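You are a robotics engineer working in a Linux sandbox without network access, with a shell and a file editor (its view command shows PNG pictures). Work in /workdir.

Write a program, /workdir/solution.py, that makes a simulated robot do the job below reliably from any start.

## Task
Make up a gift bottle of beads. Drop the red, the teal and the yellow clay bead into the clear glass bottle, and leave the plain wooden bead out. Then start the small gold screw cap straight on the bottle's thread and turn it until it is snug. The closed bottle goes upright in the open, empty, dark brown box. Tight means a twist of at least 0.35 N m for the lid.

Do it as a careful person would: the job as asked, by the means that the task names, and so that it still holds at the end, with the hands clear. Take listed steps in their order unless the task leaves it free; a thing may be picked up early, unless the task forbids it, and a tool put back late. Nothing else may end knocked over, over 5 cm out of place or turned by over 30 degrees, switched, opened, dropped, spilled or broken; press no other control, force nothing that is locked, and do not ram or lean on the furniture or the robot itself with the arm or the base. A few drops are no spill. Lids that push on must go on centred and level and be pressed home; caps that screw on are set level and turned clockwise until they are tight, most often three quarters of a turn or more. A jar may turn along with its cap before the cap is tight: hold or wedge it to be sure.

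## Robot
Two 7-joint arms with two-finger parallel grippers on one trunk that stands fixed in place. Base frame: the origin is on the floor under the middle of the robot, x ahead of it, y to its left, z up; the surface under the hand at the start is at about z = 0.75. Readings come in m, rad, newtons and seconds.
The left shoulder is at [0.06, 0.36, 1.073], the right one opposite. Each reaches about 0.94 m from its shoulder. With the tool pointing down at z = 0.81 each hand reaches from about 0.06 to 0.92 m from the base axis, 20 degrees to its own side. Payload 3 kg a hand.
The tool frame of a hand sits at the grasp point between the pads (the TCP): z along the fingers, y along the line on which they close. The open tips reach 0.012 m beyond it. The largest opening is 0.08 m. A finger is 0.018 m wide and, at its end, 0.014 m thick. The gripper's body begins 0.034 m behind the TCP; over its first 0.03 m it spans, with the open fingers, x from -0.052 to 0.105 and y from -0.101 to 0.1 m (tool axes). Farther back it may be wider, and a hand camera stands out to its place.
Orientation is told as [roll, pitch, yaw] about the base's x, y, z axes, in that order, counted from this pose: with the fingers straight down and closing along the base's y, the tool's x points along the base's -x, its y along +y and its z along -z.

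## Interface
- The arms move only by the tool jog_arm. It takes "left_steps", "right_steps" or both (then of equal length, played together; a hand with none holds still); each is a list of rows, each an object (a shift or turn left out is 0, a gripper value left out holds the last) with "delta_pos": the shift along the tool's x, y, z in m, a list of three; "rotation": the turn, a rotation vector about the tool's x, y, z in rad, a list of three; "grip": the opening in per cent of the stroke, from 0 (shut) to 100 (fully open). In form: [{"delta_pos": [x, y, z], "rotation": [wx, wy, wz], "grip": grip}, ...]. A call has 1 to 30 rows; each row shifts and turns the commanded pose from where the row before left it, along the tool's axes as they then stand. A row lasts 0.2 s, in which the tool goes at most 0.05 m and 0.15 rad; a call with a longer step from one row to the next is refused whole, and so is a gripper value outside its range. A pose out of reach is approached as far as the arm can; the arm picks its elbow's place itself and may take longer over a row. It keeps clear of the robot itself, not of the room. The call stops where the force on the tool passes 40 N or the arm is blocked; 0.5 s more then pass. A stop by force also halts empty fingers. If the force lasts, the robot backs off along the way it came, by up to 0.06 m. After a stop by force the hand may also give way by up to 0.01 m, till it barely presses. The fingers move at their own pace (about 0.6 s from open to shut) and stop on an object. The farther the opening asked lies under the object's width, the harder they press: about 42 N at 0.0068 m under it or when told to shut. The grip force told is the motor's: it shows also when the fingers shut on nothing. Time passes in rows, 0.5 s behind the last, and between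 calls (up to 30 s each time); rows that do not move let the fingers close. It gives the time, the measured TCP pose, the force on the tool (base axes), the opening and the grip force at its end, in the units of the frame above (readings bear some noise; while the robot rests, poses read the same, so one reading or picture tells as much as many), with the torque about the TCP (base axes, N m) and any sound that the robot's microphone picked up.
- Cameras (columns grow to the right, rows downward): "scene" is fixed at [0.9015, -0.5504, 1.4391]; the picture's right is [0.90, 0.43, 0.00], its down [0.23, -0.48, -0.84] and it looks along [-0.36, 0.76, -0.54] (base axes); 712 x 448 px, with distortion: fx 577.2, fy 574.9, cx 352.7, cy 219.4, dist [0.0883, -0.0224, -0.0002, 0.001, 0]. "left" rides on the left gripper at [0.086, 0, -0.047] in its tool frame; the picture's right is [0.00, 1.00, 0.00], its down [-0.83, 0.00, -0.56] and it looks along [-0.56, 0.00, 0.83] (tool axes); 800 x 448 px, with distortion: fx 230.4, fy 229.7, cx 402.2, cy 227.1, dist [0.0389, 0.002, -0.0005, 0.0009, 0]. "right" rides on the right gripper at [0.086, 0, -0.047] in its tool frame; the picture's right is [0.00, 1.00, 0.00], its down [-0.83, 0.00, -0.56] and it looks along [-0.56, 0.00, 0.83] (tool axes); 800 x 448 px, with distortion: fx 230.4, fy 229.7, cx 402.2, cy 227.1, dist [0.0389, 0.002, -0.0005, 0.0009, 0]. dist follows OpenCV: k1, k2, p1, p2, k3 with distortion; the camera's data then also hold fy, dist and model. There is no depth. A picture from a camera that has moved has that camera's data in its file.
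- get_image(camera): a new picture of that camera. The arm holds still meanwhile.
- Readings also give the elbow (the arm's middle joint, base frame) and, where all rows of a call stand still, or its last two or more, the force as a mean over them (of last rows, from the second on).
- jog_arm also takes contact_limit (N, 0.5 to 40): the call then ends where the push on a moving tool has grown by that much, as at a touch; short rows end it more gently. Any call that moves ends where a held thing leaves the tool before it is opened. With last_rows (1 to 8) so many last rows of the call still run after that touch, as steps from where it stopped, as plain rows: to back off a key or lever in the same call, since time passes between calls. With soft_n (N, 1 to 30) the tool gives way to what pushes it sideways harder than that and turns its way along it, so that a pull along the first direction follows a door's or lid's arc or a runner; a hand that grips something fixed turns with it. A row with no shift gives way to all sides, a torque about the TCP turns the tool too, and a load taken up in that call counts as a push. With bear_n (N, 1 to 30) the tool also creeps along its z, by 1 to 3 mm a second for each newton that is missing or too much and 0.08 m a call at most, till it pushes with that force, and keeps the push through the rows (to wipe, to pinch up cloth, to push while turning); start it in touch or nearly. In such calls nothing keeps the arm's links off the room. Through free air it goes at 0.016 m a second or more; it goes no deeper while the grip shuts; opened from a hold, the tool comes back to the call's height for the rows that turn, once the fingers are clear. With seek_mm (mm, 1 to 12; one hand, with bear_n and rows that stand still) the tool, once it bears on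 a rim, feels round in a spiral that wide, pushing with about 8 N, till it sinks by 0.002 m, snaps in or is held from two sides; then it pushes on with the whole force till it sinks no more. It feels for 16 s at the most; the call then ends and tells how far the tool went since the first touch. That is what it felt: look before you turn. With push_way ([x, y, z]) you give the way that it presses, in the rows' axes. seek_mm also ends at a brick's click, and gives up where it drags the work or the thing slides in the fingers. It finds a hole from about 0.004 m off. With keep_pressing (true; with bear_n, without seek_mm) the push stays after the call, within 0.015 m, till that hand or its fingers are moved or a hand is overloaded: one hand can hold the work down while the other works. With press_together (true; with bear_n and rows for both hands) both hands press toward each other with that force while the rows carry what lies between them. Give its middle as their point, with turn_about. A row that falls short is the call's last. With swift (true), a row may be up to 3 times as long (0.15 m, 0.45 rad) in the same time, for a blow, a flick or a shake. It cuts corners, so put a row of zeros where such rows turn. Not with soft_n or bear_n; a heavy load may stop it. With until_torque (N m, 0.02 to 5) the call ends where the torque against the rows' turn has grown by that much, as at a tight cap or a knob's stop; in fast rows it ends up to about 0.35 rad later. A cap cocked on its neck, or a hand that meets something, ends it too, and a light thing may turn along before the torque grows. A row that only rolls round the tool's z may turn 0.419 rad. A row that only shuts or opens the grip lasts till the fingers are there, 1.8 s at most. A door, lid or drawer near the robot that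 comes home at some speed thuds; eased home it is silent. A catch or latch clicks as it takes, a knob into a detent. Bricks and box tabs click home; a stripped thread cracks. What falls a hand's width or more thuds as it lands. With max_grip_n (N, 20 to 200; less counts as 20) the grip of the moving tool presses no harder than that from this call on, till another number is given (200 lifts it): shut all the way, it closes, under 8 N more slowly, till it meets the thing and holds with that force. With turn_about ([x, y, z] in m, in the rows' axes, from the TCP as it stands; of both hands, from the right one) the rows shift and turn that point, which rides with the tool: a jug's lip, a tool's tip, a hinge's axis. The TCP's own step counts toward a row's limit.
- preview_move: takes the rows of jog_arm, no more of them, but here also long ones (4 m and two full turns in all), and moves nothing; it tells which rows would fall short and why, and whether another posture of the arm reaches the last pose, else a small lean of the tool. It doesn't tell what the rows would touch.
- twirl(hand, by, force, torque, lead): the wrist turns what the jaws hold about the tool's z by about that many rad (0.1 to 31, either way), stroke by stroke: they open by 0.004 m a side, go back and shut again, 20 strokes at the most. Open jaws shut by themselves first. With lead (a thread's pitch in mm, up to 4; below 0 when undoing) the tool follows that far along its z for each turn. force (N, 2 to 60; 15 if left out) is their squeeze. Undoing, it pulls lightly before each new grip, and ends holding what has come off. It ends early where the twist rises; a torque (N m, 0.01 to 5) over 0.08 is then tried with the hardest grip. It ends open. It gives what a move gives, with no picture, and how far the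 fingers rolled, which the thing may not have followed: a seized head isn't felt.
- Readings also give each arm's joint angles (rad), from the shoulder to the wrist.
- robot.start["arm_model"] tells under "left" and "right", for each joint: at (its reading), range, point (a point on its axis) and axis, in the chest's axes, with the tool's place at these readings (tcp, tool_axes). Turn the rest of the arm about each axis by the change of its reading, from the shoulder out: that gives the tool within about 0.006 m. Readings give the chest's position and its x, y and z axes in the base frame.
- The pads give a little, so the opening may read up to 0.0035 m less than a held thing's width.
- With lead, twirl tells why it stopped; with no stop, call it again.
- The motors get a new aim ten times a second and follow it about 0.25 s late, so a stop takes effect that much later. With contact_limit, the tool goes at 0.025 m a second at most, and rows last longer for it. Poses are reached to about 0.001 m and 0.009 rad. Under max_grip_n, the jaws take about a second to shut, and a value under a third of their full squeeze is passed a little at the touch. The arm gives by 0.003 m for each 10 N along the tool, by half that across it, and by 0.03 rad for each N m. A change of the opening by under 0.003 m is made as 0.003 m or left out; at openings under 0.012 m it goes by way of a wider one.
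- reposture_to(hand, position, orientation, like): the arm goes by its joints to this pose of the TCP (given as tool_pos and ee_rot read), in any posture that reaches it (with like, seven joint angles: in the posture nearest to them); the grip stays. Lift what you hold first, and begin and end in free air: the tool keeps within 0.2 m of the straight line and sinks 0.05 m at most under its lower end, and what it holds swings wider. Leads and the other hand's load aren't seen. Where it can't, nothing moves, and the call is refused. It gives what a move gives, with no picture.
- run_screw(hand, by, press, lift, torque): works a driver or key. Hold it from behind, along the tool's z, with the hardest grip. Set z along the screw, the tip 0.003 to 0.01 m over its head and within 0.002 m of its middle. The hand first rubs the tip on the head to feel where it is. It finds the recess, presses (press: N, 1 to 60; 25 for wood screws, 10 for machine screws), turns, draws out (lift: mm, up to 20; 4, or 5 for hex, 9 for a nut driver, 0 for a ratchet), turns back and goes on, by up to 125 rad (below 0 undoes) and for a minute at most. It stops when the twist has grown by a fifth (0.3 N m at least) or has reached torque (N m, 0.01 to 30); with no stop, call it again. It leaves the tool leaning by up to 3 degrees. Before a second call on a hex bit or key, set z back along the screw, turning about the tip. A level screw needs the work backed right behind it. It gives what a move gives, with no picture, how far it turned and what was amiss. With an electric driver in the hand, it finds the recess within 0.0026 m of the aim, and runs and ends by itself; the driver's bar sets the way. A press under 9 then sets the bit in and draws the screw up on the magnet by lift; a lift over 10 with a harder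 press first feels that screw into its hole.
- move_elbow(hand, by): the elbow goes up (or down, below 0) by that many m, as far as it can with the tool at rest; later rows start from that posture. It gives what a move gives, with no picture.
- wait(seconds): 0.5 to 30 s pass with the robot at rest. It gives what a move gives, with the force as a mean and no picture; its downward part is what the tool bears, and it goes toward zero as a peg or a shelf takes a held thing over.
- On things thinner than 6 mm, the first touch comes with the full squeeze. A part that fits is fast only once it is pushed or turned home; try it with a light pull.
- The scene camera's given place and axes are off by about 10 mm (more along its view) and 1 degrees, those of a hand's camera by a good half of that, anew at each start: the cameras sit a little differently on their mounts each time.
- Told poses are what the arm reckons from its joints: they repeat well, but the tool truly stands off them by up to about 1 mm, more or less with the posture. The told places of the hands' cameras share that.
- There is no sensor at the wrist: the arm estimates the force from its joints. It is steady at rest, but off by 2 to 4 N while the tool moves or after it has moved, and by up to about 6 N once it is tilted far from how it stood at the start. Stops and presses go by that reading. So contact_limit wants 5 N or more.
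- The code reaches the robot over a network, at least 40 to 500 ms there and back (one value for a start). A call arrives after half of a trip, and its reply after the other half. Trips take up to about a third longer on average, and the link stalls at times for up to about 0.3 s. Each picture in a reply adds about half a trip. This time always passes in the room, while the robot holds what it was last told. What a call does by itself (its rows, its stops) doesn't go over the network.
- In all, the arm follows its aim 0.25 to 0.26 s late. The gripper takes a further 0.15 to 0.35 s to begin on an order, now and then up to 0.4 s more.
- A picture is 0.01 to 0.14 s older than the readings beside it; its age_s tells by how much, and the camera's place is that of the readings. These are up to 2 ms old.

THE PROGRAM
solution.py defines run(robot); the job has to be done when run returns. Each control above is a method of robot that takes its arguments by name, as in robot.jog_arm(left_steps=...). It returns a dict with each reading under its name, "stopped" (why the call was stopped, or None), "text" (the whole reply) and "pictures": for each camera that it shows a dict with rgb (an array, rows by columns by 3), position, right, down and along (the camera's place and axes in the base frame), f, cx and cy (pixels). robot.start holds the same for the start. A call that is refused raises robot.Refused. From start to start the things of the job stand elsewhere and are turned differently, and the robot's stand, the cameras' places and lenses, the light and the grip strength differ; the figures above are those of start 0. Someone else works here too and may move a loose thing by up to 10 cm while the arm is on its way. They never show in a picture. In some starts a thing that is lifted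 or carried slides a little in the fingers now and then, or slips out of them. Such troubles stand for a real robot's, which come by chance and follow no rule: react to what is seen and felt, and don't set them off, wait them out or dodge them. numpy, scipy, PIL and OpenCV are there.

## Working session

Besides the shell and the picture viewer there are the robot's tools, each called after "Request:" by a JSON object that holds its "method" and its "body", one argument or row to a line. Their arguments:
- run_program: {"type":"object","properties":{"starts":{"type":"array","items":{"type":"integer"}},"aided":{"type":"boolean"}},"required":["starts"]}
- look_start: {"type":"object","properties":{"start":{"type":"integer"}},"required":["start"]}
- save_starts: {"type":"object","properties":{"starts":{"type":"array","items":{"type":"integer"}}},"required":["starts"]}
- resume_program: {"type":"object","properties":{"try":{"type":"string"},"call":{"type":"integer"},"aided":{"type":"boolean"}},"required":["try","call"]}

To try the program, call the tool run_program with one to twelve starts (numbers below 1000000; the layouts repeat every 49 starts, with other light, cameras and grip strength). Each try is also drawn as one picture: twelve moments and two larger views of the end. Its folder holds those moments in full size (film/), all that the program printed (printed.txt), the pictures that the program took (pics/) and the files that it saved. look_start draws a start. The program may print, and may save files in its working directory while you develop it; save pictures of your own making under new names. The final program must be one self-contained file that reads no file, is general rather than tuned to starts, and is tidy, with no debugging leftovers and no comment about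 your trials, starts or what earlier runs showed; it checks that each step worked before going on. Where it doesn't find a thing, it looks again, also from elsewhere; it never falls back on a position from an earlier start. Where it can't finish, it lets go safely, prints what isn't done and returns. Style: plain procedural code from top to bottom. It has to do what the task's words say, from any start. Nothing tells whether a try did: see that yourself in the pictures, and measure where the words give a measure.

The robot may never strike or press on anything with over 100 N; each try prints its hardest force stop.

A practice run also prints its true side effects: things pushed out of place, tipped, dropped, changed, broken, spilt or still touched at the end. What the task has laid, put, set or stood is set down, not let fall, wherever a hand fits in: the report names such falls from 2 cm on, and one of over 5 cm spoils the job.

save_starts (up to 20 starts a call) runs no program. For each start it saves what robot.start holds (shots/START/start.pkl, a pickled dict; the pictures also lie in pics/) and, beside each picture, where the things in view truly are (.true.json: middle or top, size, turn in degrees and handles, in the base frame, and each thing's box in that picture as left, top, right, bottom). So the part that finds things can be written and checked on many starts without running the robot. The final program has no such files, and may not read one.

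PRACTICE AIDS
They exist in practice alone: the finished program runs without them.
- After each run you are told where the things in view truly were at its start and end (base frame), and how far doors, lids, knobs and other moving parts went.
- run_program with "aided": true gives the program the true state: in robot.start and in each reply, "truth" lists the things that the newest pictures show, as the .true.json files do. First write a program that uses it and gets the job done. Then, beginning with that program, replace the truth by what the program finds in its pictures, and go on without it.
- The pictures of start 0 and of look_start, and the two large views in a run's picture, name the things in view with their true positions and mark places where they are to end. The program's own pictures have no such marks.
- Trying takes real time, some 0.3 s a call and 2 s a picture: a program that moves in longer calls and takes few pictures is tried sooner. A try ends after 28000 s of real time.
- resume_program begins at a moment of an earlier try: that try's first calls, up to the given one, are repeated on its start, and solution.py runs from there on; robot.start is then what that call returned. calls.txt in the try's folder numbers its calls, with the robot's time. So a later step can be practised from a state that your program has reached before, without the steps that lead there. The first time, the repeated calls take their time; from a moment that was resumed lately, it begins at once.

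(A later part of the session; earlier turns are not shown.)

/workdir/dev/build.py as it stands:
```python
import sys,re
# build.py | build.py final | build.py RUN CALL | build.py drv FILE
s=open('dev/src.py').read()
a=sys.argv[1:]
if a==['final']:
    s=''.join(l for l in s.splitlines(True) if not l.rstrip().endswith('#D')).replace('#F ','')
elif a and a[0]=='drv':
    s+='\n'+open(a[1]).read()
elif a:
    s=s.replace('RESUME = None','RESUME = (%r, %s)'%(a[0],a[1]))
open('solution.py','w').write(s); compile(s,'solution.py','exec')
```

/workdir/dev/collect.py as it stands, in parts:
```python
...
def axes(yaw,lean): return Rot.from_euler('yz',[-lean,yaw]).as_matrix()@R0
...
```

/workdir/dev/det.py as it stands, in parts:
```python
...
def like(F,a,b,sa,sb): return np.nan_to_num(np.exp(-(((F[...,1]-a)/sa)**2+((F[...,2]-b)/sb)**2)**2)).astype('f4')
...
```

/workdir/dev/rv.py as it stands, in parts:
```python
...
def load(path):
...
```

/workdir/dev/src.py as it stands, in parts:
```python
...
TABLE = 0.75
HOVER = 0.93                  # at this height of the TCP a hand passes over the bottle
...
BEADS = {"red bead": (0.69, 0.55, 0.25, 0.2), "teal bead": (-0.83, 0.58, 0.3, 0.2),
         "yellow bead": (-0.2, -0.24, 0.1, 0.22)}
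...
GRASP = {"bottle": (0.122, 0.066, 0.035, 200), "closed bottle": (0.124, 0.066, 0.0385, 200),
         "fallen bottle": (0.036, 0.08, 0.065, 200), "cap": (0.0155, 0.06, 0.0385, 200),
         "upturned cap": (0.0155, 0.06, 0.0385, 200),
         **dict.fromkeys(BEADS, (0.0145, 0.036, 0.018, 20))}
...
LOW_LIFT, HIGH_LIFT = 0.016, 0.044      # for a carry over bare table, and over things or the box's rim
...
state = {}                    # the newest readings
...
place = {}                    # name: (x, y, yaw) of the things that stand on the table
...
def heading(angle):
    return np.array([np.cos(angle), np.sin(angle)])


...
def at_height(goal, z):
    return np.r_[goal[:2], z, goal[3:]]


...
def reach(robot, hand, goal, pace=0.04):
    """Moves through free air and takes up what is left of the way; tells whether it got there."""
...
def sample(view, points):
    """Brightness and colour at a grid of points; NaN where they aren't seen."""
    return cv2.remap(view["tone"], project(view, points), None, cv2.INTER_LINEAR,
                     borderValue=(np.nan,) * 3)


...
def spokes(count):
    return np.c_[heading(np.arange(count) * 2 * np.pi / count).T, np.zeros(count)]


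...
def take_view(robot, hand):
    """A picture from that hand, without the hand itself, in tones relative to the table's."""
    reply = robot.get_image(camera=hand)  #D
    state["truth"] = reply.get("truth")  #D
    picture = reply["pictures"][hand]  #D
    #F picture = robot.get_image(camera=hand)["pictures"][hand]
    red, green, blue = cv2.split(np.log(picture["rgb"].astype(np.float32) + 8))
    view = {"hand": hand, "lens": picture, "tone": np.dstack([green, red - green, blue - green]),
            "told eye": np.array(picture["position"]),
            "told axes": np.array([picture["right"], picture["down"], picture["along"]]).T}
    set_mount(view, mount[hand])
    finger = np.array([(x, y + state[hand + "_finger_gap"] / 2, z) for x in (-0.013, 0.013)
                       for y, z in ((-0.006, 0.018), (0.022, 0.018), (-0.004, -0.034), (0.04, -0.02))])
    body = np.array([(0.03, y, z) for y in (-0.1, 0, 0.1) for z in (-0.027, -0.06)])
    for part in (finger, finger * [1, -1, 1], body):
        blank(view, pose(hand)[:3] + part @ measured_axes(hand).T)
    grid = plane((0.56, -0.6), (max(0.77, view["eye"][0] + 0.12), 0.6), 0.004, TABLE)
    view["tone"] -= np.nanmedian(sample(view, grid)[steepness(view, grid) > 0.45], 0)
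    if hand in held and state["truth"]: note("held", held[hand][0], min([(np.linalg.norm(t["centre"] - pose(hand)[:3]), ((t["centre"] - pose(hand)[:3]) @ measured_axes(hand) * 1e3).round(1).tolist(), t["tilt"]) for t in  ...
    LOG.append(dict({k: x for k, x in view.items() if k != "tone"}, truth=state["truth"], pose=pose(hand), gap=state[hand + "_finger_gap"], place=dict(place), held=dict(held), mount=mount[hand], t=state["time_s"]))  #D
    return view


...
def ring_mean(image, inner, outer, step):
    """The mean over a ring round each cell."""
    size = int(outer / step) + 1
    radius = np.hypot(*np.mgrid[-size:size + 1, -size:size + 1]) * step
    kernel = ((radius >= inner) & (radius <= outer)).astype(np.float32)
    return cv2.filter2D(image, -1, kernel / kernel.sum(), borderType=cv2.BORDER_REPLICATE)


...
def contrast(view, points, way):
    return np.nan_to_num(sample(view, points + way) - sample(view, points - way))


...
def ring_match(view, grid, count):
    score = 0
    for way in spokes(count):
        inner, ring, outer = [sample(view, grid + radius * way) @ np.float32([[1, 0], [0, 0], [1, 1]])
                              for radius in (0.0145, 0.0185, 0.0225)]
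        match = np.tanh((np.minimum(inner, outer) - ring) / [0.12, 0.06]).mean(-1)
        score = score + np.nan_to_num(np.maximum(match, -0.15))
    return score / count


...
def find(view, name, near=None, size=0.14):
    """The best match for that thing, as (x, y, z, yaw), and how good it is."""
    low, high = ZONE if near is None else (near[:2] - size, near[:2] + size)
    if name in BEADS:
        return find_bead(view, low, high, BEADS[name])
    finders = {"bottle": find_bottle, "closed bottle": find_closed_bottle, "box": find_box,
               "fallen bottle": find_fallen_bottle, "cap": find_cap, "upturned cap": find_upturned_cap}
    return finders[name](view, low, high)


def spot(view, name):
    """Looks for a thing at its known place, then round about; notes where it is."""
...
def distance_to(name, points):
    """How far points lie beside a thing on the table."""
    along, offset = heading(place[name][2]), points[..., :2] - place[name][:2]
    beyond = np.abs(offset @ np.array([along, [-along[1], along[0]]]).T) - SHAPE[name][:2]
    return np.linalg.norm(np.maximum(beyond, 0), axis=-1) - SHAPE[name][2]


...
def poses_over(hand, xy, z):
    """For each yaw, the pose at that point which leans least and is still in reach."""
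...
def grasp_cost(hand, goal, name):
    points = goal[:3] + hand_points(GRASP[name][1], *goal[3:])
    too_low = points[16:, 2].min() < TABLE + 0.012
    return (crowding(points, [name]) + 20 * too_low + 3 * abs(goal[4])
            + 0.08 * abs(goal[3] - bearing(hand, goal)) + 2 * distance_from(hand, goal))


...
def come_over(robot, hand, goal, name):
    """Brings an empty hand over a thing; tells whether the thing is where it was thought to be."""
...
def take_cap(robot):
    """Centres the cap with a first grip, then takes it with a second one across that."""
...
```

```bash
cd /workdir && grep -il crack runs/037_start*/* 2>/dev/null; python - <<'E'
import pickle,numpy as np
for run,lo,hi in (('037_start110',134,181),('037_start124',160,196)):
    R=pickle.load(open('runs/%s/replies.pkl'%run,'rb'))
    print(run)
    for k in range(lo,hi):
        kind,r=R[k]
        d={t['name']:t for t in r.get('truth') or []}
        if 'lid' not in d or 'gift bottle' not in d or 'left_tool_pos' not in r: print(k,kind); continue
        l,b=d['lid'],d['gift bottle']
        snd=[x for x in r['text'].splitlines() if 'sound' in x.lower() or 'heard' in x.lower()]
        print(k,kind[:4],'rel %4.0f byaw %4.0f z %.4f tilt %s'%(l['yaw']-b['yaw'],b['yaw'],l['centre'][2],l['tilt']),'hand %.2f'%r['left_ee_rot'][2],'tL %.2f tR %.2f'%(r['left_ft_torque'][2],r['right_ft_torque'][2]),'gap %.4f F %.0f FR %.0f'%(r['left_finger_gap'],r['left_grasp_force'],r['right_grasp_force']),(r['stopped'] or '')[-30:],snd)
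E
```

```text
037_start110
134 jog_ rel  172 byaw -105 z 0.9240 tilt 0 hand -0.05 tL 0.10 tR -0.03 gap 0.0388 F 31 FR 31  []
135 get_image
136 jog_ rel  224 byaw -105 z 0.9230 tilt 0 hand 0.86 tL 0.08 tR -0.09 gap 0.0388 F 31 FR 31  []
137 jog_ rel  224 byaw -105 z 0.8860 tilt 0 hand 0.85 tL 0.09 tR -0.06 gap 0.0388 F 31 FR 31 , as far along as the tool got []
138 jog_ rel  226 byaw -105 z 0.8800 tilt 13 hand 0.86 tL 0.05 tR -0.18 gap 0.0388 F 31 FR 31 d pose is now the measured one []
139 jog_ rel   91 byaw -105 z 0.8760 tilt 0 hand -1.54 tL 0.16 tR -0.15 gap 0.0384 F 30 FR 31  []
140 jog_ rel  -47 byaw -105 z 0.8740 tilt 1 hand 2.34 tL 0.06 tR -0.08 gap 0.0384 F 30 FR 31  []
141 jog_ rel  -47 byaw -105 z 0.8740 tilt 1 hand 2.34 tL 0.00 tR -0.09 gap 0.0524 F 0 FR 31  []
142 jog_ rel  -47 byaw -105 z 0.8740 tilt 1 hand 2.34 tL -0.01 tR -0.11 gap 0.0524 F 0 FR 31  []
143 jog_ rel  -47 byaw -105 z 0.8740 tilt 1 hand 0.17 tL -0.02 tR -0.06 gap 0.0524 F 0 FR 31  []
144 jog_ rel  -47 byaw -105 z 0.8740 tilt 1 hand 0.86 tL -0.10 tR -0.14 gap 0.0524 F 0 FR 31  []
145 jog_ rel  -47 byaw -105 z 0.8740 tilt 1 hand 0.85 tL 0.01 tR -0.11 gap 0.0524 F 0 FR 31  []
146 jog_ rel  -47 byaw -105 z 0.8740 tilt 1 hand 0.85 tL -0.02 tR -0.11 gap 0.0524 F 0 FR 30  []
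147 jog_ rel  -46 byaw -105 z 0.8750 tilt 1 hand 0.86 tL 0.04 tR -0.11 gap 0.0388 F 31 FR 31  []
148 jog_ rel  273 byaw -105 z 0.8740 tilt 1 hand 0.21 tL -0.15 tR 0.07 gap 0.0384 F 30 FR 31 d pose is now the measured one []
149 jog_ rel  274 byaw -106 z 0.8740 tilt 1 hand 0.22 tL 0.07 tR -0.04 gap 0.0524 F 0 FR 31  []
150 jog_ rel  274 byaw -106 z 0.8740 tilt 1 hand 0.22 tL 0.01 tR -0.05 gap 0.0524 F 0 FR 31  []
151 jog_ rel  274 byaw -106 z 0.8740 tilt 1 hand 0.85 tL 0.04 tR -0.05 gap 0.0524 F 0 FR 31  []
152 jog_ rel  274 byaw -106 z 0.8740 tilt 1 hand 0.85 tL 0.00 tR -0.06 gap 0.0524 F 0 FR 31  []
153 jog_ rel  274 byaw -106 z 0.8740 tilt 1 hand 0.85 tL 0.09 tR -0.15 gap 0.0388 F 31 FR 31  []
154 jog_ rel  273 byaw -107 z 0.8740 tilt 1 hand 0.83 tL 0.52 tR -0.51 gap 0.0388 F 31 FR 31  []
155 jog_ rel  271 byaw -107 z 0.8740 tilt 1 hand 0.79 tL 0.54 tR -0.59 gap 0.0388 F 31 FR 31  []
156 jog_ rel  270 byaw -106 z 0.8740 tilt 1 hand 0.75 tL 0.44 tR -0.53 gap 0.0388 F 31 FR 31  []
157 jog_ rel  270 byaw -106 z 0.8740 tilt 1 hand 0.70 tL 0.22 tR -0.43 gap 0.0388 F 30 FR 31  []
158 jog_ rel  270 byaw -106 z 0.8740 tilt 1 hand 0.67 tL 0.18 tR -0.42 gap 0.0388 F 30 FR 31  []
159 jog_ rel  270 byaw -106 z 0.8740 tilt 1 hand 0.63 tL 0.38 tR -0.41 gap 0.0384 F 30 FR 31  []
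160 jog_ rel  269 byaw -107 z 0.8740 tilt 1 hand 0.59 tL 0.50 tR -0.56 gap 0.0384 F 30 FR 31  []
161 jog_ rel  268 byaw -107 z 0.8740 tilt 1 hand 0.55 tL 0.38 tR -0.35 gap 0.0384 F 29 FR 31  []
162 jog_ rel  266 byaw -106 z 0.8740 tilt 1 hand 0.51 tL 0.52 tR -0.43 gap 0.0384 F 30 FR 31  []
163 jog_ rel  267 byaw -107 z 0.8740 tilt 1 hand 0.47 tL 0.62 tR -0.52 gap 0.0388 F 30 FR 31  []
164 jog_ rel  266 byaw -107 z 0.8740 tilt 1 hand 0.43 tL 0.72 tR -0.60 gap 0.0388 F 31 FR 31  []
165 jog_ rel  266 byaw -107 z 0.8740 tilt 1 hand 0.40 tL 0.63 tR -0.58 gap 0.0388 F 31 FR 31  []
166 jog_ rel  266 byaw -107 z 0.8740 tilt 1 hand 0.35 tL 0.40 tR -0.47 gap 0.0388 F 31 FR 30  []
167 jog_ rel  265 byaw -106 z 0.8740 tilt 1 hand 0.31 tL 0.28 tR -0.40 gap 0.0388 F 31 FR 31  []
168 jog_ rel  266 byaw -106 z 0.8740 tilt 1 hand 0.27 tL 0.35 tR -0.35 gap 0.0388 F 31 FR 31  []
169 jog_ rel  266 byaw -106 z 0.8740 tilt 1 hand 0.23 tL 0.33 tR -0.29 gap 0.0388 F 31 FR 31  []
170 jog_ rel  266 byaw -106 z 0.8740 tilt 1 hand 0.18 tL 0.32 tR -0.16 gap 0.0388 F 31 FR 31  []
171 jog_ rel  266 byaw -106 z 0.8740 tilt 1 hand 0.15 tL 0.40 tR -0.38 gap 0.0388 F 30 FR 31  []
172 jog_ rel  265 byaw -106 z 0.8740 tilt 1 hand 0.11 tL 0.53 tR -0.44 gap 0.0384 F 30 FR 31  []
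173 jog_ rel  265 byaw -107 z 0.8740 tilt 1 hand 0.07 tL 0.80 tR -0.60 gap 0.0384 F 30 FR 31  []
174 jog_ rel  263 byaw -107 z 0.8740 tilt 1 hand 0.04 tL 0.77 tR -0.61 gap 0.0384 F 30 FR 31  []
175 jog_ rel  261 byaw -107 z 0.8740 tilt 1 hand -0.01 tL 0.73 tR -0.63 gap 0.0384 F 30 FR 31  []
176 jog_ rel  259 byaw -107 z 0.8740 tilt 1 hand -0.04 tL 0.76 tR -0.62 gap 0.0384 F 30 FR 30  []
177 jog_ rel  258 byaw -107 z 0.8740 tilt 1 hand -0.08 tL 0.73 tR -0.55 gap 0.0384 F 30 FR 31  []
178 jog_ rel  259 byaw -106 z 0.8740 tilt 1 hand -0.10 tL 0.14 tR -0.05 gap 0.0524 F 0 FR 31  []
179 jog_ rel  259 byaw -106 z 0.8740 tilt 1 hand -0.10 tL 0.02 tR -0.05 gap 0.0524 F 0 FR 31  []
180 jog_ rel  259 byaw -106 z 0.8740 tilt 1 hand -0.00 tL 0.07 tR -0.03 gap 0.0524 F 0 FR 31  []
037_start124
160 jog_ rel  166 byaw  -48 z 0.9200 tilt 1 hand 0.97 tL -0.22 tR 0.37 gap 0.0389 F 28 FR 28  []
161 jog_ rel  166 byaw  -48 z 0.8770 tilt 0 hand 0.97 tL -0.12 tR 0.41 gap 0.0389 F 28 FR 28 , as far along as the tool got []
162 jog_ rel   28 byaw  -48 z 0.8750 tilt 0 hand -1.43 tL -0.05 tR 0.28 gap 0.0389 F 27 FR 28  []
163 jog_ rel  -90 byaw  -48 z 0.8740 tilt 0 hand 2.80 tL -0.43 tR 0.76 gap 0.0389 F 27 FR 28 d pose is now the measured one []
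164 jog_ rel  -90 byaw  -49 z 0.8740 tilt 0 hand 2.81 tL -0.09 tR 0.37 gap 0.0518 F 0 FR 28  []
165 jog_ rel  -91 byaw  -48 z 0.8740 tilt 0 hand 2.81 tL -0.16 tR 0.37 gap 0.0518 F 0 FR 28  []
166 jog_ rel  -91 byaw  -48 z 0.8740 tilt 0 hand 0.70 tL -0.13 tR 0.52 gap 0.0518 F 0 FR 28  []
167 jog_ rel  -91 byaw  -48 z 0.8740 tilt 0 hand 0.97 tL -0.23 tR 0.52 gap 0.0518 F 0 FR 28  []
168 jog_ rel  -91 byaw  -48 z 0.8740 tilt 0 hand 0.96 tL 0.01 tR 0.54 gap 0.0518 F 0 FR 28  []
169 jog_ rel  -91 byaw  -48 z 0.8740 tilt 0 hand 0.96 tL 0.01 tR 0.38 gap 0.0389 F 28 FR 28  []
170 jog_ rel  -91 byaw  -49 z 0.8740 tilt 0 hand 0.94 tL 0.35 tR -0.07 gap 0.0389 F 28 FR 28  []
171 jog_ rel  -91 byaw  -49 z 0.8740 tilt 0 hand 0.89 tL 0.23 tR -0.05 gap 0.0389 F 29 FR 28  []
172 jog_ rel  -91 byaw  -49 z 0.8740 tilt 0 hand 0.86 tL 0.26 tR -0.08 gap 0.0389 F 28 FR 28  []
173 jog_ rel  -93 byaw  -49 z 0.8740 tilt 0 hand 0.82 tL 0.36 tR -0.09 gap 0.0389 F 28 FR 28  []
174 jog_ rel  -94 byaw  -49 z 0.8740 tilt 0 hand 0.78 tL 0.45 tR -0.09 gap 0.0389 F 27 FR 27  []
175 jog_ rel  -94 byaw  -49 z 0.8740 tilt 0 hand 0.74 tL 0.46 tR 0.11 gap 0.0386 F 27 FR 27  []
176 jog_ rel  -93 byaw  -49 z 0.8740 tilt 0 hand 0.70 tL 0.36 tR 0.25 gap 0.0386 F 27 FR 28  []
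177 jog_ rel  -94 byaw  -49 z 0.8740 tilt 0 hand 0.66 tL 0.31 tR 0.07 gap 0.0384 F 27 FR 28  []
178 jog_ rel  -95 byaw  -49 z 0.8740 tilt 0 hand 0.63 tL 0.42 tR -0.14 gap 0.0384 F 27 FR 28  []
179 jog_ rel  -96 byaw  -50 z 0.8740 tilt 1 hand 0.59 tL 0.52 tR -0.31 gap 0.0384 F 27 FR 28  []
180 jog_ rel  -99 byaw  -49 z 0.8740 tilt 0 hand 0.54 tL 0.40 tR -0.13 gap 0.0384 F 27 FR 28  []
181 jog_ rel  -99 byaw  -49 z 0.8740 tilt 0 hand 0.50 tL 0.40 tR -0.19 gap 0.0386 F 27 FR 28  []
182 jog_ rel  -99 byaw  -49 z 0.8740 tilt 0 hand 0.46 tL 0.32 tR -0.15 gap 0.0386 F 28 FR 28  []
183 jog_ rel  -99 byaw  -49 z 0.8740 tilt 0 hand 0.42 tL 0.30 tR -0.20 gap 0.0389 F 28 FR 28  []
184 jog_ rel  -99 byaw  -49 z 0.8740 tilt 0 hand 0.38 tL 0.47 tR -0.17 gap 0.0389 F 28 FR 29  []
185 jog_ rel  -99 byaw  -49 z 0.8740 tilt 0 hand 0.34 tL 0.38 tR -0.15 gap 0.0389 F 28 FR 28  []
186 jog_ rel  -99 byaw  -49 z 0.8740 tilt 0 hand 0.30 tL 0.34 tR -0.11 gap 0.0389 F 28 FR 28  []
187 jog_ rel  -99 byaw  -49 z 0.8740 tilt 0 hand 0.26 tL 0.08 tR 0.03 gap 0.0389 F 27 FR 28  []
188 jog_ rel  -99 byaw  -49 z 0.8740 tilt 0 hand 0.22 tL 0.12 tR 0.02 gap 0.0386 F 28 FR 28  []
189 jog_ rel  -99 byaw  -49 z 0.8740 tilt 1 hand 0.18 tL 0.04 tR 0.08 gap 0.0386 F 28 FR 28  []
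190 jog_ rel  -99 byaw  -49 z 0.8740 tilt 1 hand 0.14 tL 0.15 tR 0.04 gap 0.0384 F 27 FR 28  []
191 jog_ rel  -99 byaw  -49 z 0.8740 tilt 1 hand 0.10 tL 0.29 tR 0.15 gap 0.0384 F 27 FR 28  []
192 jog_ rel -100 byaw  -50 z 0.8740 tilt 1 hand 0.07 tL 0.46 tR -0.14 gap 0.0384 F 27 FR 28  []
193 jog_ rel -102 byaw  -50 z 0.8740 tilt 1 hand 0.03 tL 0.51 tR -0.15 gap 0.0384 F 27 FR 28  []
194 jog_ rel -102 byaw  -49 z 0.8740 tilt 0 hand 0.01 tL -0.07 tR 0.31 gap 0.0523 F 0 FR 28  []
195 jog_ rel -103 byaw  -48 z 0.8740 tilt 1 hand 0.01 tL -0.18 tR 0.32 gap 0.0523 F 0 FR 28  []
```

```bash
cd /workdir && cp dev/src.py dev/src_037.py && python dev/build.py final && awk 'length>100{print FILENAME":"NR": "length": "$0}' solution.py; python - <<'E'
import ast,collections
src=open('solution.py').read(); t=ast.parse(src)
loads=collections.Counter(n.id for n in ast.walk(t) if isinstance(n,ast.Name) and isinstance(n.ctx,ast.Load))
for n in t.body:
    if isinstance(n,ast.FunctionDef):
        if not loads[n.name]: print('unused fn',n.name)
        st={x.id for x in ast.walk(n) if isinstance(x,ast.Name) and isinstance(x.ctx,ast.Store)}|{a.arg for a in n.args.args}
        ld={x.id for x in ast.walk(n) if isinstance(x,ast.Name) and isinstance(x.ctx,ast.Load)}
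        if st-ld-{'_'}: print(n.name,'unused',st-ld-{'_'})
    elif isinstance(n,ast.Assign):
        for x in ast.walk(n):
            if isinstance(x,ast.Name) and isinstance(x.ctx,ast.Store) and not loads[x.id]: print('unused const',x.id)
import builtins
defined={n.name for n in ast.walk(t) if isinstance(n,ast.FunctionDef)}|{x.id for x in ast.walk(t) if isinstance(x,ast.Name) and isinstance(x.ctx,ast.Store)}|{a.arg for x in ast.walk(t) if isinstance(x,ast.arguments) for a in x.args+([x.kwarg] if x.kwarg else [])}|set(dir(builtins))|{'np','cv2','warnings','least_squares','Rotation'}
print('undefined',set(loads)-defined)
E
grep -n "truth\|pickle\|note(\|#D\|#F\|open(" solution.py
```

```text
solution.py:46: 103: LOW_LIFT, HIGH_LIFT = 0.016, 0.044      # for a carry over bare table, and over things or the box's rim
solution.py:81: 101:     return np.r_[state[hand + "_tool_pos"], yaw, np.arctan2(axes[:2, 2] @ heading(yaw), -axes[2, 2])]
solution.py:233: 103:                        for y, z in ((-0.006, 0.018), (0.022, 0.018), (-0.004, -0.034), (0.04, -0.02))])
solution.py:243: 103:     off = ((tone[..., 1] - colour[0]) / colour[2]) ** 2 + ((tone[..., 2] - colour[1]) / colour[3]) ** 2
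solution.py:280: 102:         inner, ring, outer = [sample(view, grid + radius * way) @ np.float32([[1, 0], [0, 0], [1, 1]])
solution.py:393: 103:             step = contrast(view, grid + [along, across * wider] @ axes, width * heading(angle) @ axes)
solution.py:419: 103:                "fallen bottle": find_fallen_bottle, "cap": find_cap, "upturned cap": find_upturned_cap}
solution.py:445: 102:     groups = [[b for b in sightings if np.linalg.norm(a[1][:2] - b[1][:2]) < 0.03] for a in sightings]
solution.py:494: 105:     busy = np.linalg.norm((cv2.GaussianBlur(tone, (0, 0), 1) - ground) / [0.4, 0.07, 0.08], axis=2) > 1.3
solution.py:587: 101:     return sum(weight * np.maximum(1 - gap.min(-1) / margin, 0) ** 2 for gap, margin, weight in gaps)
solution.py:646: 102:     """How poor a place is for the bottle or the cap: too far for a hand, or too near other things."""
solution.py:697: 102:     return spot(take_view(robot, hand), name) and np.linalg.norm(place[name][:2] - before[:2]) < 0.006
solution.py:803: 106:             and reach(robot, hand, at_height(goal, HOVER)) and reach(robot, hand, at_height(goal, 0.84))):
solution.py:882: 107:     share = ring_mean(like.astype(np.float32), 0, 0.006, 0.001)[distance_to("bottle", grid) < -0.006].max()
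solution.py:953: 105:     if not (reach(robot, "right", at_height(back, 0.97)) and reach(robot, "right", at_height(back, 0.86))
solution.py:963: 106:     upright = [goal for goal in poses_over("left", place["cap"], TABLE + GRASP["cap"][0]) if goal[4] == 0]
solution.py:967: 102:     second, first = min(pairs, key=lambda pair: sum(grasp_cost("left", goal, "cap") for goal in pair))
solution.py:1043: 101:     """Turns the cap tight on the held bottle; one that is tight too soon is cocked and comes off."""
solution.py:1071: 101:         if not come_over(robot, hand, goal, "bottle") or place.keys() & BEADS or not take_cap(robot):
unused fn run
undefined {'trouble'}
```

```bash
cd /workdir && grep -n -i "lift" dev/src_v1.py dev/src_030.py dev/src_033.py dev/src_036.py | cut -c1-190; echo; cat dev/when.py | head -30
```

```text
dev/src_v1.py:698:        lift = goal[2] + (0.008 if way_is_free(name, xy) else 0.038)
dev/src_v1.py:699:        note("shift", name, "to", xy, "lift", lift - goal[2])  #D
dev/src_v1.py:702:        if move(robot, hand, at_height(goal, lift), pace=0.01):
dev/src_v1.py:703:            reach(robot, hand, at_height(there, lift), pace=0.015)
dev/src_v1.py:946:def lower_into_box(robot, there, lift):
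dev/src_v1.py:950:        reach(robot, "left", at_height(goal, lift), pace=0.01)
dev/src_v1.py:958:        move(robot, "left", at_height(goal, lift), pace=0.01)
dev/src_v1.py:985:        lift = goal[2] + 0.04
dev/src_v1.py:986:        if move(robot, "left", at_height(goal, lift), pace=0.01):
dev/src_v1.py:987:            move(robot, "left", at_height(there, lift), pace=0.02)
dev/src_v1.py:988:        if not lower_into_box(robot, there, lift):
dev/src_030.py:805:        lift = goal[2] + (0.008 if way_is_free(name, xy) else 0.038)
dev/src_030.py:806:        note("shift", name, "to", xy, "lift", lift - goal[2])  #D
dev/src_030.py:809:        if move(robot, hand, at_height(goal, lift), pace=0.01):
dev/src_030.py:810:            reach(robot, hand, at_height(there, lift), pace=0.015)
dev/src_030.py:1115:def lower_into_box(robot, there, lift):
dev/src_030.py:1119:        if not (move(robot, "left", at_height(pose("left"), lift), pace=0.01)
dev/src_030.py:1120:                and reach(robot, "left", at_height(goal, lift), pace=0.02)
dev/src_033.py:47:LOW_LIFT, HIGH_LIFT = 0.016, 0.044      # for a carry over bare table, and over things or the box's rim
dev/src_033.py:778:    height = HOVER if taken[2] < RIM - 0.05 else max(pose(hand)[2], taken[2] + HIGH_LIFT)
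dev/src_033.py:806:        lift = goal[2] + (LOW_LIFT if way_is_free(name, xy) else HIGH_LIFT)
dev/src_033.py:807:        note("shift", name, "to", xy, "lift", lift - goal[2])  #D
dev/src_033.py:810:        if move(robot, hand, at_height(goal, lift), pace=0.01):
dev/src_033.py:811:            reach(robot, hand, at_height(there, lift), pace=0.015)
dev/src_033.py:1133:    lift = there[2] + HIGH_LIFT
dev/src_033.py:1136:        if not (move(robot, "left", at_height(pose("left"), lift), pace=0.01)
dev/src_033.py:1137:                and reach(robot, "left", at_height(goal, lift), pace=0.02)
dev/src_033.py:1138:                and "left" in held and (shift or box_is_under(robot, TABLE + HIGH_LIFT))):
dev/src_036.py:47:LOW_LIFT, HIGH_LIFT = 0.016, 0.044      # for a carry over bare table, and over things or the box's rim
dev/src_036.py:787:    height = HOVER if taken[2] < RIM - 0.05 else max(pose(hand)[2], taken[2] + HIGH_LIFT)
dev/src_036.py:815:        lift = goal[2] + (LOW_LIFT if way_is_free(name, xy) else HIGH_LIFT)
dev/src_036.py:816:        note("shift", name, "to", xy, "lift", lift - goal[2])  #D
dev/src_036.py:819:        if move(robot, hand, at_height(goal, lift), pace=0.01):
dev/src_036.py:820:            reach(robot, hand, at_height(there, lift), pace=0.015)
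dev/src_036.py:1162:    lift = there[2] + HIGH_LIFT
dev/src_036.py:1165:        if not (move(robot, hand, at_height(pose(hand), lift), pace=0.01)
dev/src_036.py:1166:                and reach(robot, hand, at_height(goal, lift), pace=0.02)
dev/src_036.py:1167:                and hand in held and (shift or box_is_under(robot, hand, TABLE + HIGH_LIFT))):

import pickle,sys,numpy as np,glob
for f in sys.argv[1:]:
    L=pickle.load(open(f,'rb')); print(f)
    for i,l in enumerate(L):
        print(i,l['tag'],l['hand'],np.round(l['pos'],2),[ (t['name'][:6],np.round(t['centre'][:2],3).tolist()) for t in l['truth'] if t['name'] in('gift bottle','lid','kraft gift box')])
```

```bash
cd /workdir && python - <<'E'
s=open('dev/src.py').read()
def rep(a,b):
    global s
    assert s.count(a)==1,(s.count(a),a)
    s=s.replace(a,b)
rep("LOW_LIFT, HIGH_LIFT = 0.016, 0.044      # for a carry over bare table, and over things or the box's rim\n",
    "LOW_LIFT = 0.016              # clears the bare table\nHIGH_LIFT = 0.044             # clears small things and the box's rim\n")
rep('''    return np.r_[state[hand + "_tool_pos"], yaw, np.arctan2(axes[:2, 2] @ heading(yaw), -axes[2, 2])]
''','''    lean = np.arctan2(axes[:2, 2] @ heading(yaw), -axes[2, 2])
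    return np.r_[state[hand + "_tool_pos"], yaw, lean]
''')
rep('''    finger = np.array([(x, y + state[hand + "_finger_gap"] / 2, z) for x in (-0.013, 0.013)
                       for y, z in ((-0.006, 0.018), (0.022, 0.018), (-0.004, -0.034), (0.04, -0.02))])
''','''    profile = ((-0.006, 0.018), (0.022, 0.018), (-0.004, -0.034), (0.04, -0.02))
    finger = np.array([(x, y + state[hand + "_finger_gap"] / 2, z)
                       for x in (-0.013, 0.013) for y, z in profile])
''')
rep('''    off = ((tone[..., 1] - colour[0]) / colour[2]) ** 2 + ((tone[..., 2] - colour[1]) / colour[3]) ** 2
    return np.nan_to_num(np.exp(-off ** 2))
''','''    red, blue = (tone[..., 1] - colour[0]) / colour[2], (tone[..., 2] - colour[1]) / colour[3]
    return np.nan_to_num(np.exp(-(red ** 2 + blue ** 2) ** 2))
''')
rep('''    score = 0
    for way in spokes(count):
        inner, ring, outer = [sample(view, grid + radius * way) @ np.float32([[1, 0], [0, 0], [1, 1]])
''','''    score, to_blue = 0, np.float32([[1, 0], [0, 0], [1, 1]])
    for way in spokes(count):
        inner, ring, outer = [sample(view, grid + radius * way) @ to_blue
''')
rep('''            step = contrast(view, grid + [along, across * wider] @ axes, width * heading(angle) @ axes)
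''','''            points = grid + [along, across * wider] @ axes
            step = contrast(view, points, width * heading(angle) @ axes)
''')
rep('''    finders = {"bottle": find_bottle, "closed bottle": find_closed_bottle, "box": find_box,
               "fallen bottle": find_fallen_bottle, "cap": find_cap, "upturned cap": find_upturned_cap}
''','''    finders = {"bottle": find_bottle, "closed bottle": find_closed_bottle,
               "fallen bottle": find_fallen_bottle, "cap": find_cap,
               "upturned cap": find_upturned_cap, "box": find_box}
''')
rep('''    groups = [[b for b in sightings if np.linalg.norm(a[1][:2] - b[1][:2]) < 0.03] for a in sightings]
''','''    groups = [[one for one in sightings if np.linalg.norm(one[1][:2] - found[:2]) < 0.03]
              for _, found, _ in sightings]
''')
rep('''    busy = np.linalg.norm((cv2.GaussianBlur(tone, (0, 0), 1) - ground) / [0.4, 0.07, 0.08], axis=2) > 1.3
''','''    change = cv2.GaussianBlur(tone, (0, 0), 1) - ground
    busy = np.linalg.norm(change / [0.4, 0.07, 0.08], axis=2) > 1.3
''')
rep('''    return sum(weight * np.maximum(1 - gap.min(-1) / margin, 0) ** 2 for gap, margin, weight in gaps)
''','''    return sum(weight * np.maximum(1 - gap.min(-1) / margin, 0) ** 2
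               for gap, margin, weight in gaps)
''')
rep('''"""How poor a place is for the bottle or the cap: too far for a hand, or too near other things."""''',
    '''"""How poor a place is for the bottle or the cap: too far for a hand, or too crowded."""''')
rep('''    return spot(take_view(robot, hand), name) and np.linalg.norm(place[name][:2] - before[:2]) < 0.006
''','''    seen = spot(take_view(robot, hand), name)
    return seen and np.linalg.norm(place[name][:2] - before[:2]) < 0.006
''')
rep('''            and reach(robot, hand, at_height(goal, HOVER)) and reach(robot, hand, at_height(goal, 0.84))):
''','''            and reach(robot, hand, at_height(goal, HOVER))
            and reach(robot, hand, at_height(goal, 0.84))):
''')
rep('''    share = ring_mean(like.astype(np.float32), 0, 0.006, 0.001)[distance_to("bottle", grid) < -0.006].max()
''','''    within = distance_to("bottle", grid) < -0.006
    share = ring_mean(like.astype(np.float32), 0, 0.006, 0.001)[within].max()
''')
rep('''    if not (reach(robot, "right", at_height(back, 0.97)) and reach(robot, "right", at_height(back, 0.86))
''','''    if not (reach(robot, "right", at_height(back, 0.97))
            and reach(robot, "right", at_height(back, 0.86))
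''')
rep('''    upright = [goal for goal in poses_over("left", place["cap"], TABLE + GRASP["cap"][0]) if goal[4] == 0]
    pairs = list(zip(upright, upright[16:]))
''','''    poses = poses_over("left", place["cap"], TABLE + GRASP["cap"][0])
    upright = [goal for goal in poses if goal[4] == 0]
    pairs = list(zip(upright, upright[16:]))          # a quarter turn apart
''')
rep('''    second, first = min(pairs, key=lambda pair: sum(grasp_cost("left", goal, "cap") for goal in pair))
''','''    second, first = min(pairs, key=lambda pair: sum(grasp_cost("left", one, "cap") for one in pair))
''')
rep('''"""Turns the cap tight on the held bottle; one that is tight too soon is cocked and comes off."""''',
    '''"""Turns the cap tight on the held bottle; if tight too soon, it is cocked and comes off."""''')
rep('''        if not come_over(robot, hand, goal, "bottle") or place.keys() & BEADS or not take_cap(robot):
''','''        seen = come_over(robot, hand, goal, "bottle")
        if not seen or place.keys() & BEADS or not take_cap(robot):
''')
open('dev/src.py','w').write(s)
E
python dev/build.py final && awk 'length>100{print FILENAME":"NR": "length": "$0}' solution.py; wc -l solution.py; diff <(grep -v '#D$' dev/src_037.py) <(grep -v '#D$' dev/src.py) | grep -c '^[<>]'
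```

```text
1195 solution.py
62
```

Request:
{"method": "run_program", "body": {
  "starts": [101,112,153,170]
}}

```text
start 101: the program ran to its end; ended at 346 s after 202 calls; force stops 0; side effects: none; picture: runs/038_start101/film.png
truly, at the start (base frame, m): clay bead middle [0.604, -0.156, 0.758], turned -33.0 degrees; gift bottle middle [0.624, -0.056, 0.814], turned -56.0 degrees; clay bead middle [0.565, -0.164, 0.758], turned 167.0 degrees; clay bead middle [0.68, -0.149, 0.758], turned 39.0 degrees; kraft gift box inside top [0.617, 0.254, 0.752], turned 121.0 degrees; kraft gift box middle [0.617, 0.254, 0.765], turned 121.0 degrees; wood bead middle [0.59, -0.33, 0.758], turned 0.0 degrees; lid middle [0.67, 0.05, 0.758], turned 0.0 degrees; wooden plaque middle [0.815, 0.165, 0.756], turned -90.0 degrees
truly, at the end (base frame, m): clay bead middle [0.619, 0.267, 0.764], turned -174.0 degrees; gift bottle middle [0.616, 0.254, 0.816], turned -57.0 degrees; clay bead middle [0.602, 0.242, 0.764], turned 53.0 degrees; clay bead middle [0.623, 0.248, 0.766], turned -172.0 degrees; kraft gift box inside top [0.617, 0.254, 0.752], turned 121.0 degrees; lid middle [0.616, 0.254, 0.875], turned -115.0 degrees; wood bead middle [0.59, -0.33, 0.758], turned 0.0 degrees; kraft gift box middle [0.617, 0.254, 0.765], turned 121.0 degrees
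truly, parts that move: glue gun trigger slides from 0 (shut) to 14 (open) mm: -0 at the start, -0 to -0 on the way, -0 at the end; glue gun base power switch turns from -7 (shut) to 7 (open) degrees: -7 at the start, -7 to -7 on the way, -7 at the end
done

start 112: the program ran to its end; ended at 396 s after 223 calls; force stops 0; side effects: none; picture: runs/038_start112/film.png
truly, at the start (base frame, m): clay bead middle [0.626, 0.135, 0.758], turned 99.0 degrees; gift bottle middle [0.592, 0.011, 0.814], turned -84.0 degrees; clay bead middle [0.588, -0.457, 0.758], turned -53.0 degrees; clay bead middle [0.705, -0.055, 0.758], turned 33.0 degrees; kraft gift box inside top [0.723, 0.307, 0.752], turned 155.0 degrees; wood bead middle [0.64, -0.38, 0.758], turned 0.0 degrees; kraft gift box middle [0.723, 0.307, 0.765], turned 155.0 degrees
truly, at the end (base frame, m): clay bead middle [0.709, 0.307, 0.764], turned 140.0 degrees; gift bottle middle [0.724, 0.307, 0.816], turned -84.0 degrees; clay bead middle [0.726, 0.325, 0.764], turned 157.0 degrees; clay bead middle [0.724, 0.293, 0.766], turned -111.0 degrees; kraft gift box inside top [0.723, 0.307, 0.752], turned 155.0 degrees; lid middle [0.724, 0.307, 0.875], turned 78.0 degrees; wood bead middle [0.64, -0.38, 0.758], turned 0.0 degrees; kraft gift box middle [0.723, 0.307, 0.765], turned 155.0 degrees
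truly, parts that move: roller embosser folder turns from 0 (shut) to 110 (open) degrees: -0 at the start, -0 to -0 on the way, -0 at the end; roller embosser plate slides from 0 (shut) to 250 (open) mm: 0 at the start, 0 to 0 on the way, 0 at the end
done

start 153: the program ran to its end; ended at 411 s after 222 calls; force stops 0; side effects: none; picture: runs/038_start153/film.png
truly, at the start (base frame, m): clay bead middle [0.768, -0.217, 0.758], turned -122.0 degrees; gift bottle middle [0.724, -0.303, 0.814], turned -79.0 degrees; clay bead middle [0.598, -0.103, 0.758], turned -10.0 degrees; clay bead middle [0.581, -0.335, 0.758], turned -74.0 degrees; kraft gift box inside top [0.777, 0.347, 0.752], turned 78.0 degrees; wood bead middle [0.64, -0.38, 0.758], turned 0.0 degrees
truly, at the end (base frame, m): clay bead middle [0.791, 0.334, 0.764], turned -126.0 degrees; gift bottle middle [0.778, 0.347, 0.816], turned -80.0 degrees; clay bead middle [0.763, 0.357, 0.764], turned -116.0 degrees; clay bead middle [0.771, 0.332, 0.766], turned -68.0 degrees; kraft gift box inside top [0.777, 0.347, 0.752], turned 78.0 degrees; wood bead middle [0.64, -0.38, 0.758], turned 0.0 degrees; lid middle [0.778, 0.347, 0.875], turned -68.0 degrees
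truly, parts that move: resin lamp start button slides from 0 (shut) to 2 (open) mm: -0 at the start, -0 to -0 on the way, -0 at the end
done

start 170: the program ran to its end; ended at 344 s after 201 calls; force stops 0; side effects: none; picture: runs/038_start170/film.png
truly, at the start (base frame, m): clay bead middle [0.671, -0.148, 0.758], turned -2.0 degrees; gift bottle middle [0.783, -0.26, 0.814], turned -6.0 degrees; clay bead middle [0.803, -0.198, 0.758], turned 105.0 degrees; clay bead middle [0.684, -0.284, 0.758], turned 26.0 degrees; kraft gift box inside top [0.682, 0.192, 0.752], turned 85.0 degrees; lid middle [0.72, 0.1, 0.758], turned 0.0 degrees; kraft gift box middle [0.682, 0.192, 0.765], turned 85.0 degrees; wood bead middle [0.64, -0.28, 0.758], turned 0.0 degrees
truly, at the end (base frame, m): clay bead middle [0.679, 0.187, 0.764], turned -80.0 degrees; gift bottle middle [0.681, 0.193, 0.816], turned -6.0 degrees; clay bead middle [0.668, 0.206, 0.766], turned 1.0 degrees; clay bead middle [0.69, 0.21, 0.766], turned -3.0 degrees; kraft gift box inside top [0.682, 0.192, 0.752], turned 85.0 degrees; lid middle [0.681, 0.193, 0.875], turned 178.0 degrees; wood bead middle [0.64, -0.28, 0.758], turned 0.0 degrees
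truly, parts that move: roller embosser plate slides from 0 (shut) to 250 (open) mm: 0 at the start, 0 to 0 on the way, 0 at the end; roller embosser folder turns from 0 (shut) to 110 (open) degrees: -0 at the start, -0 to -0 on the way, -0 at the end
done
```

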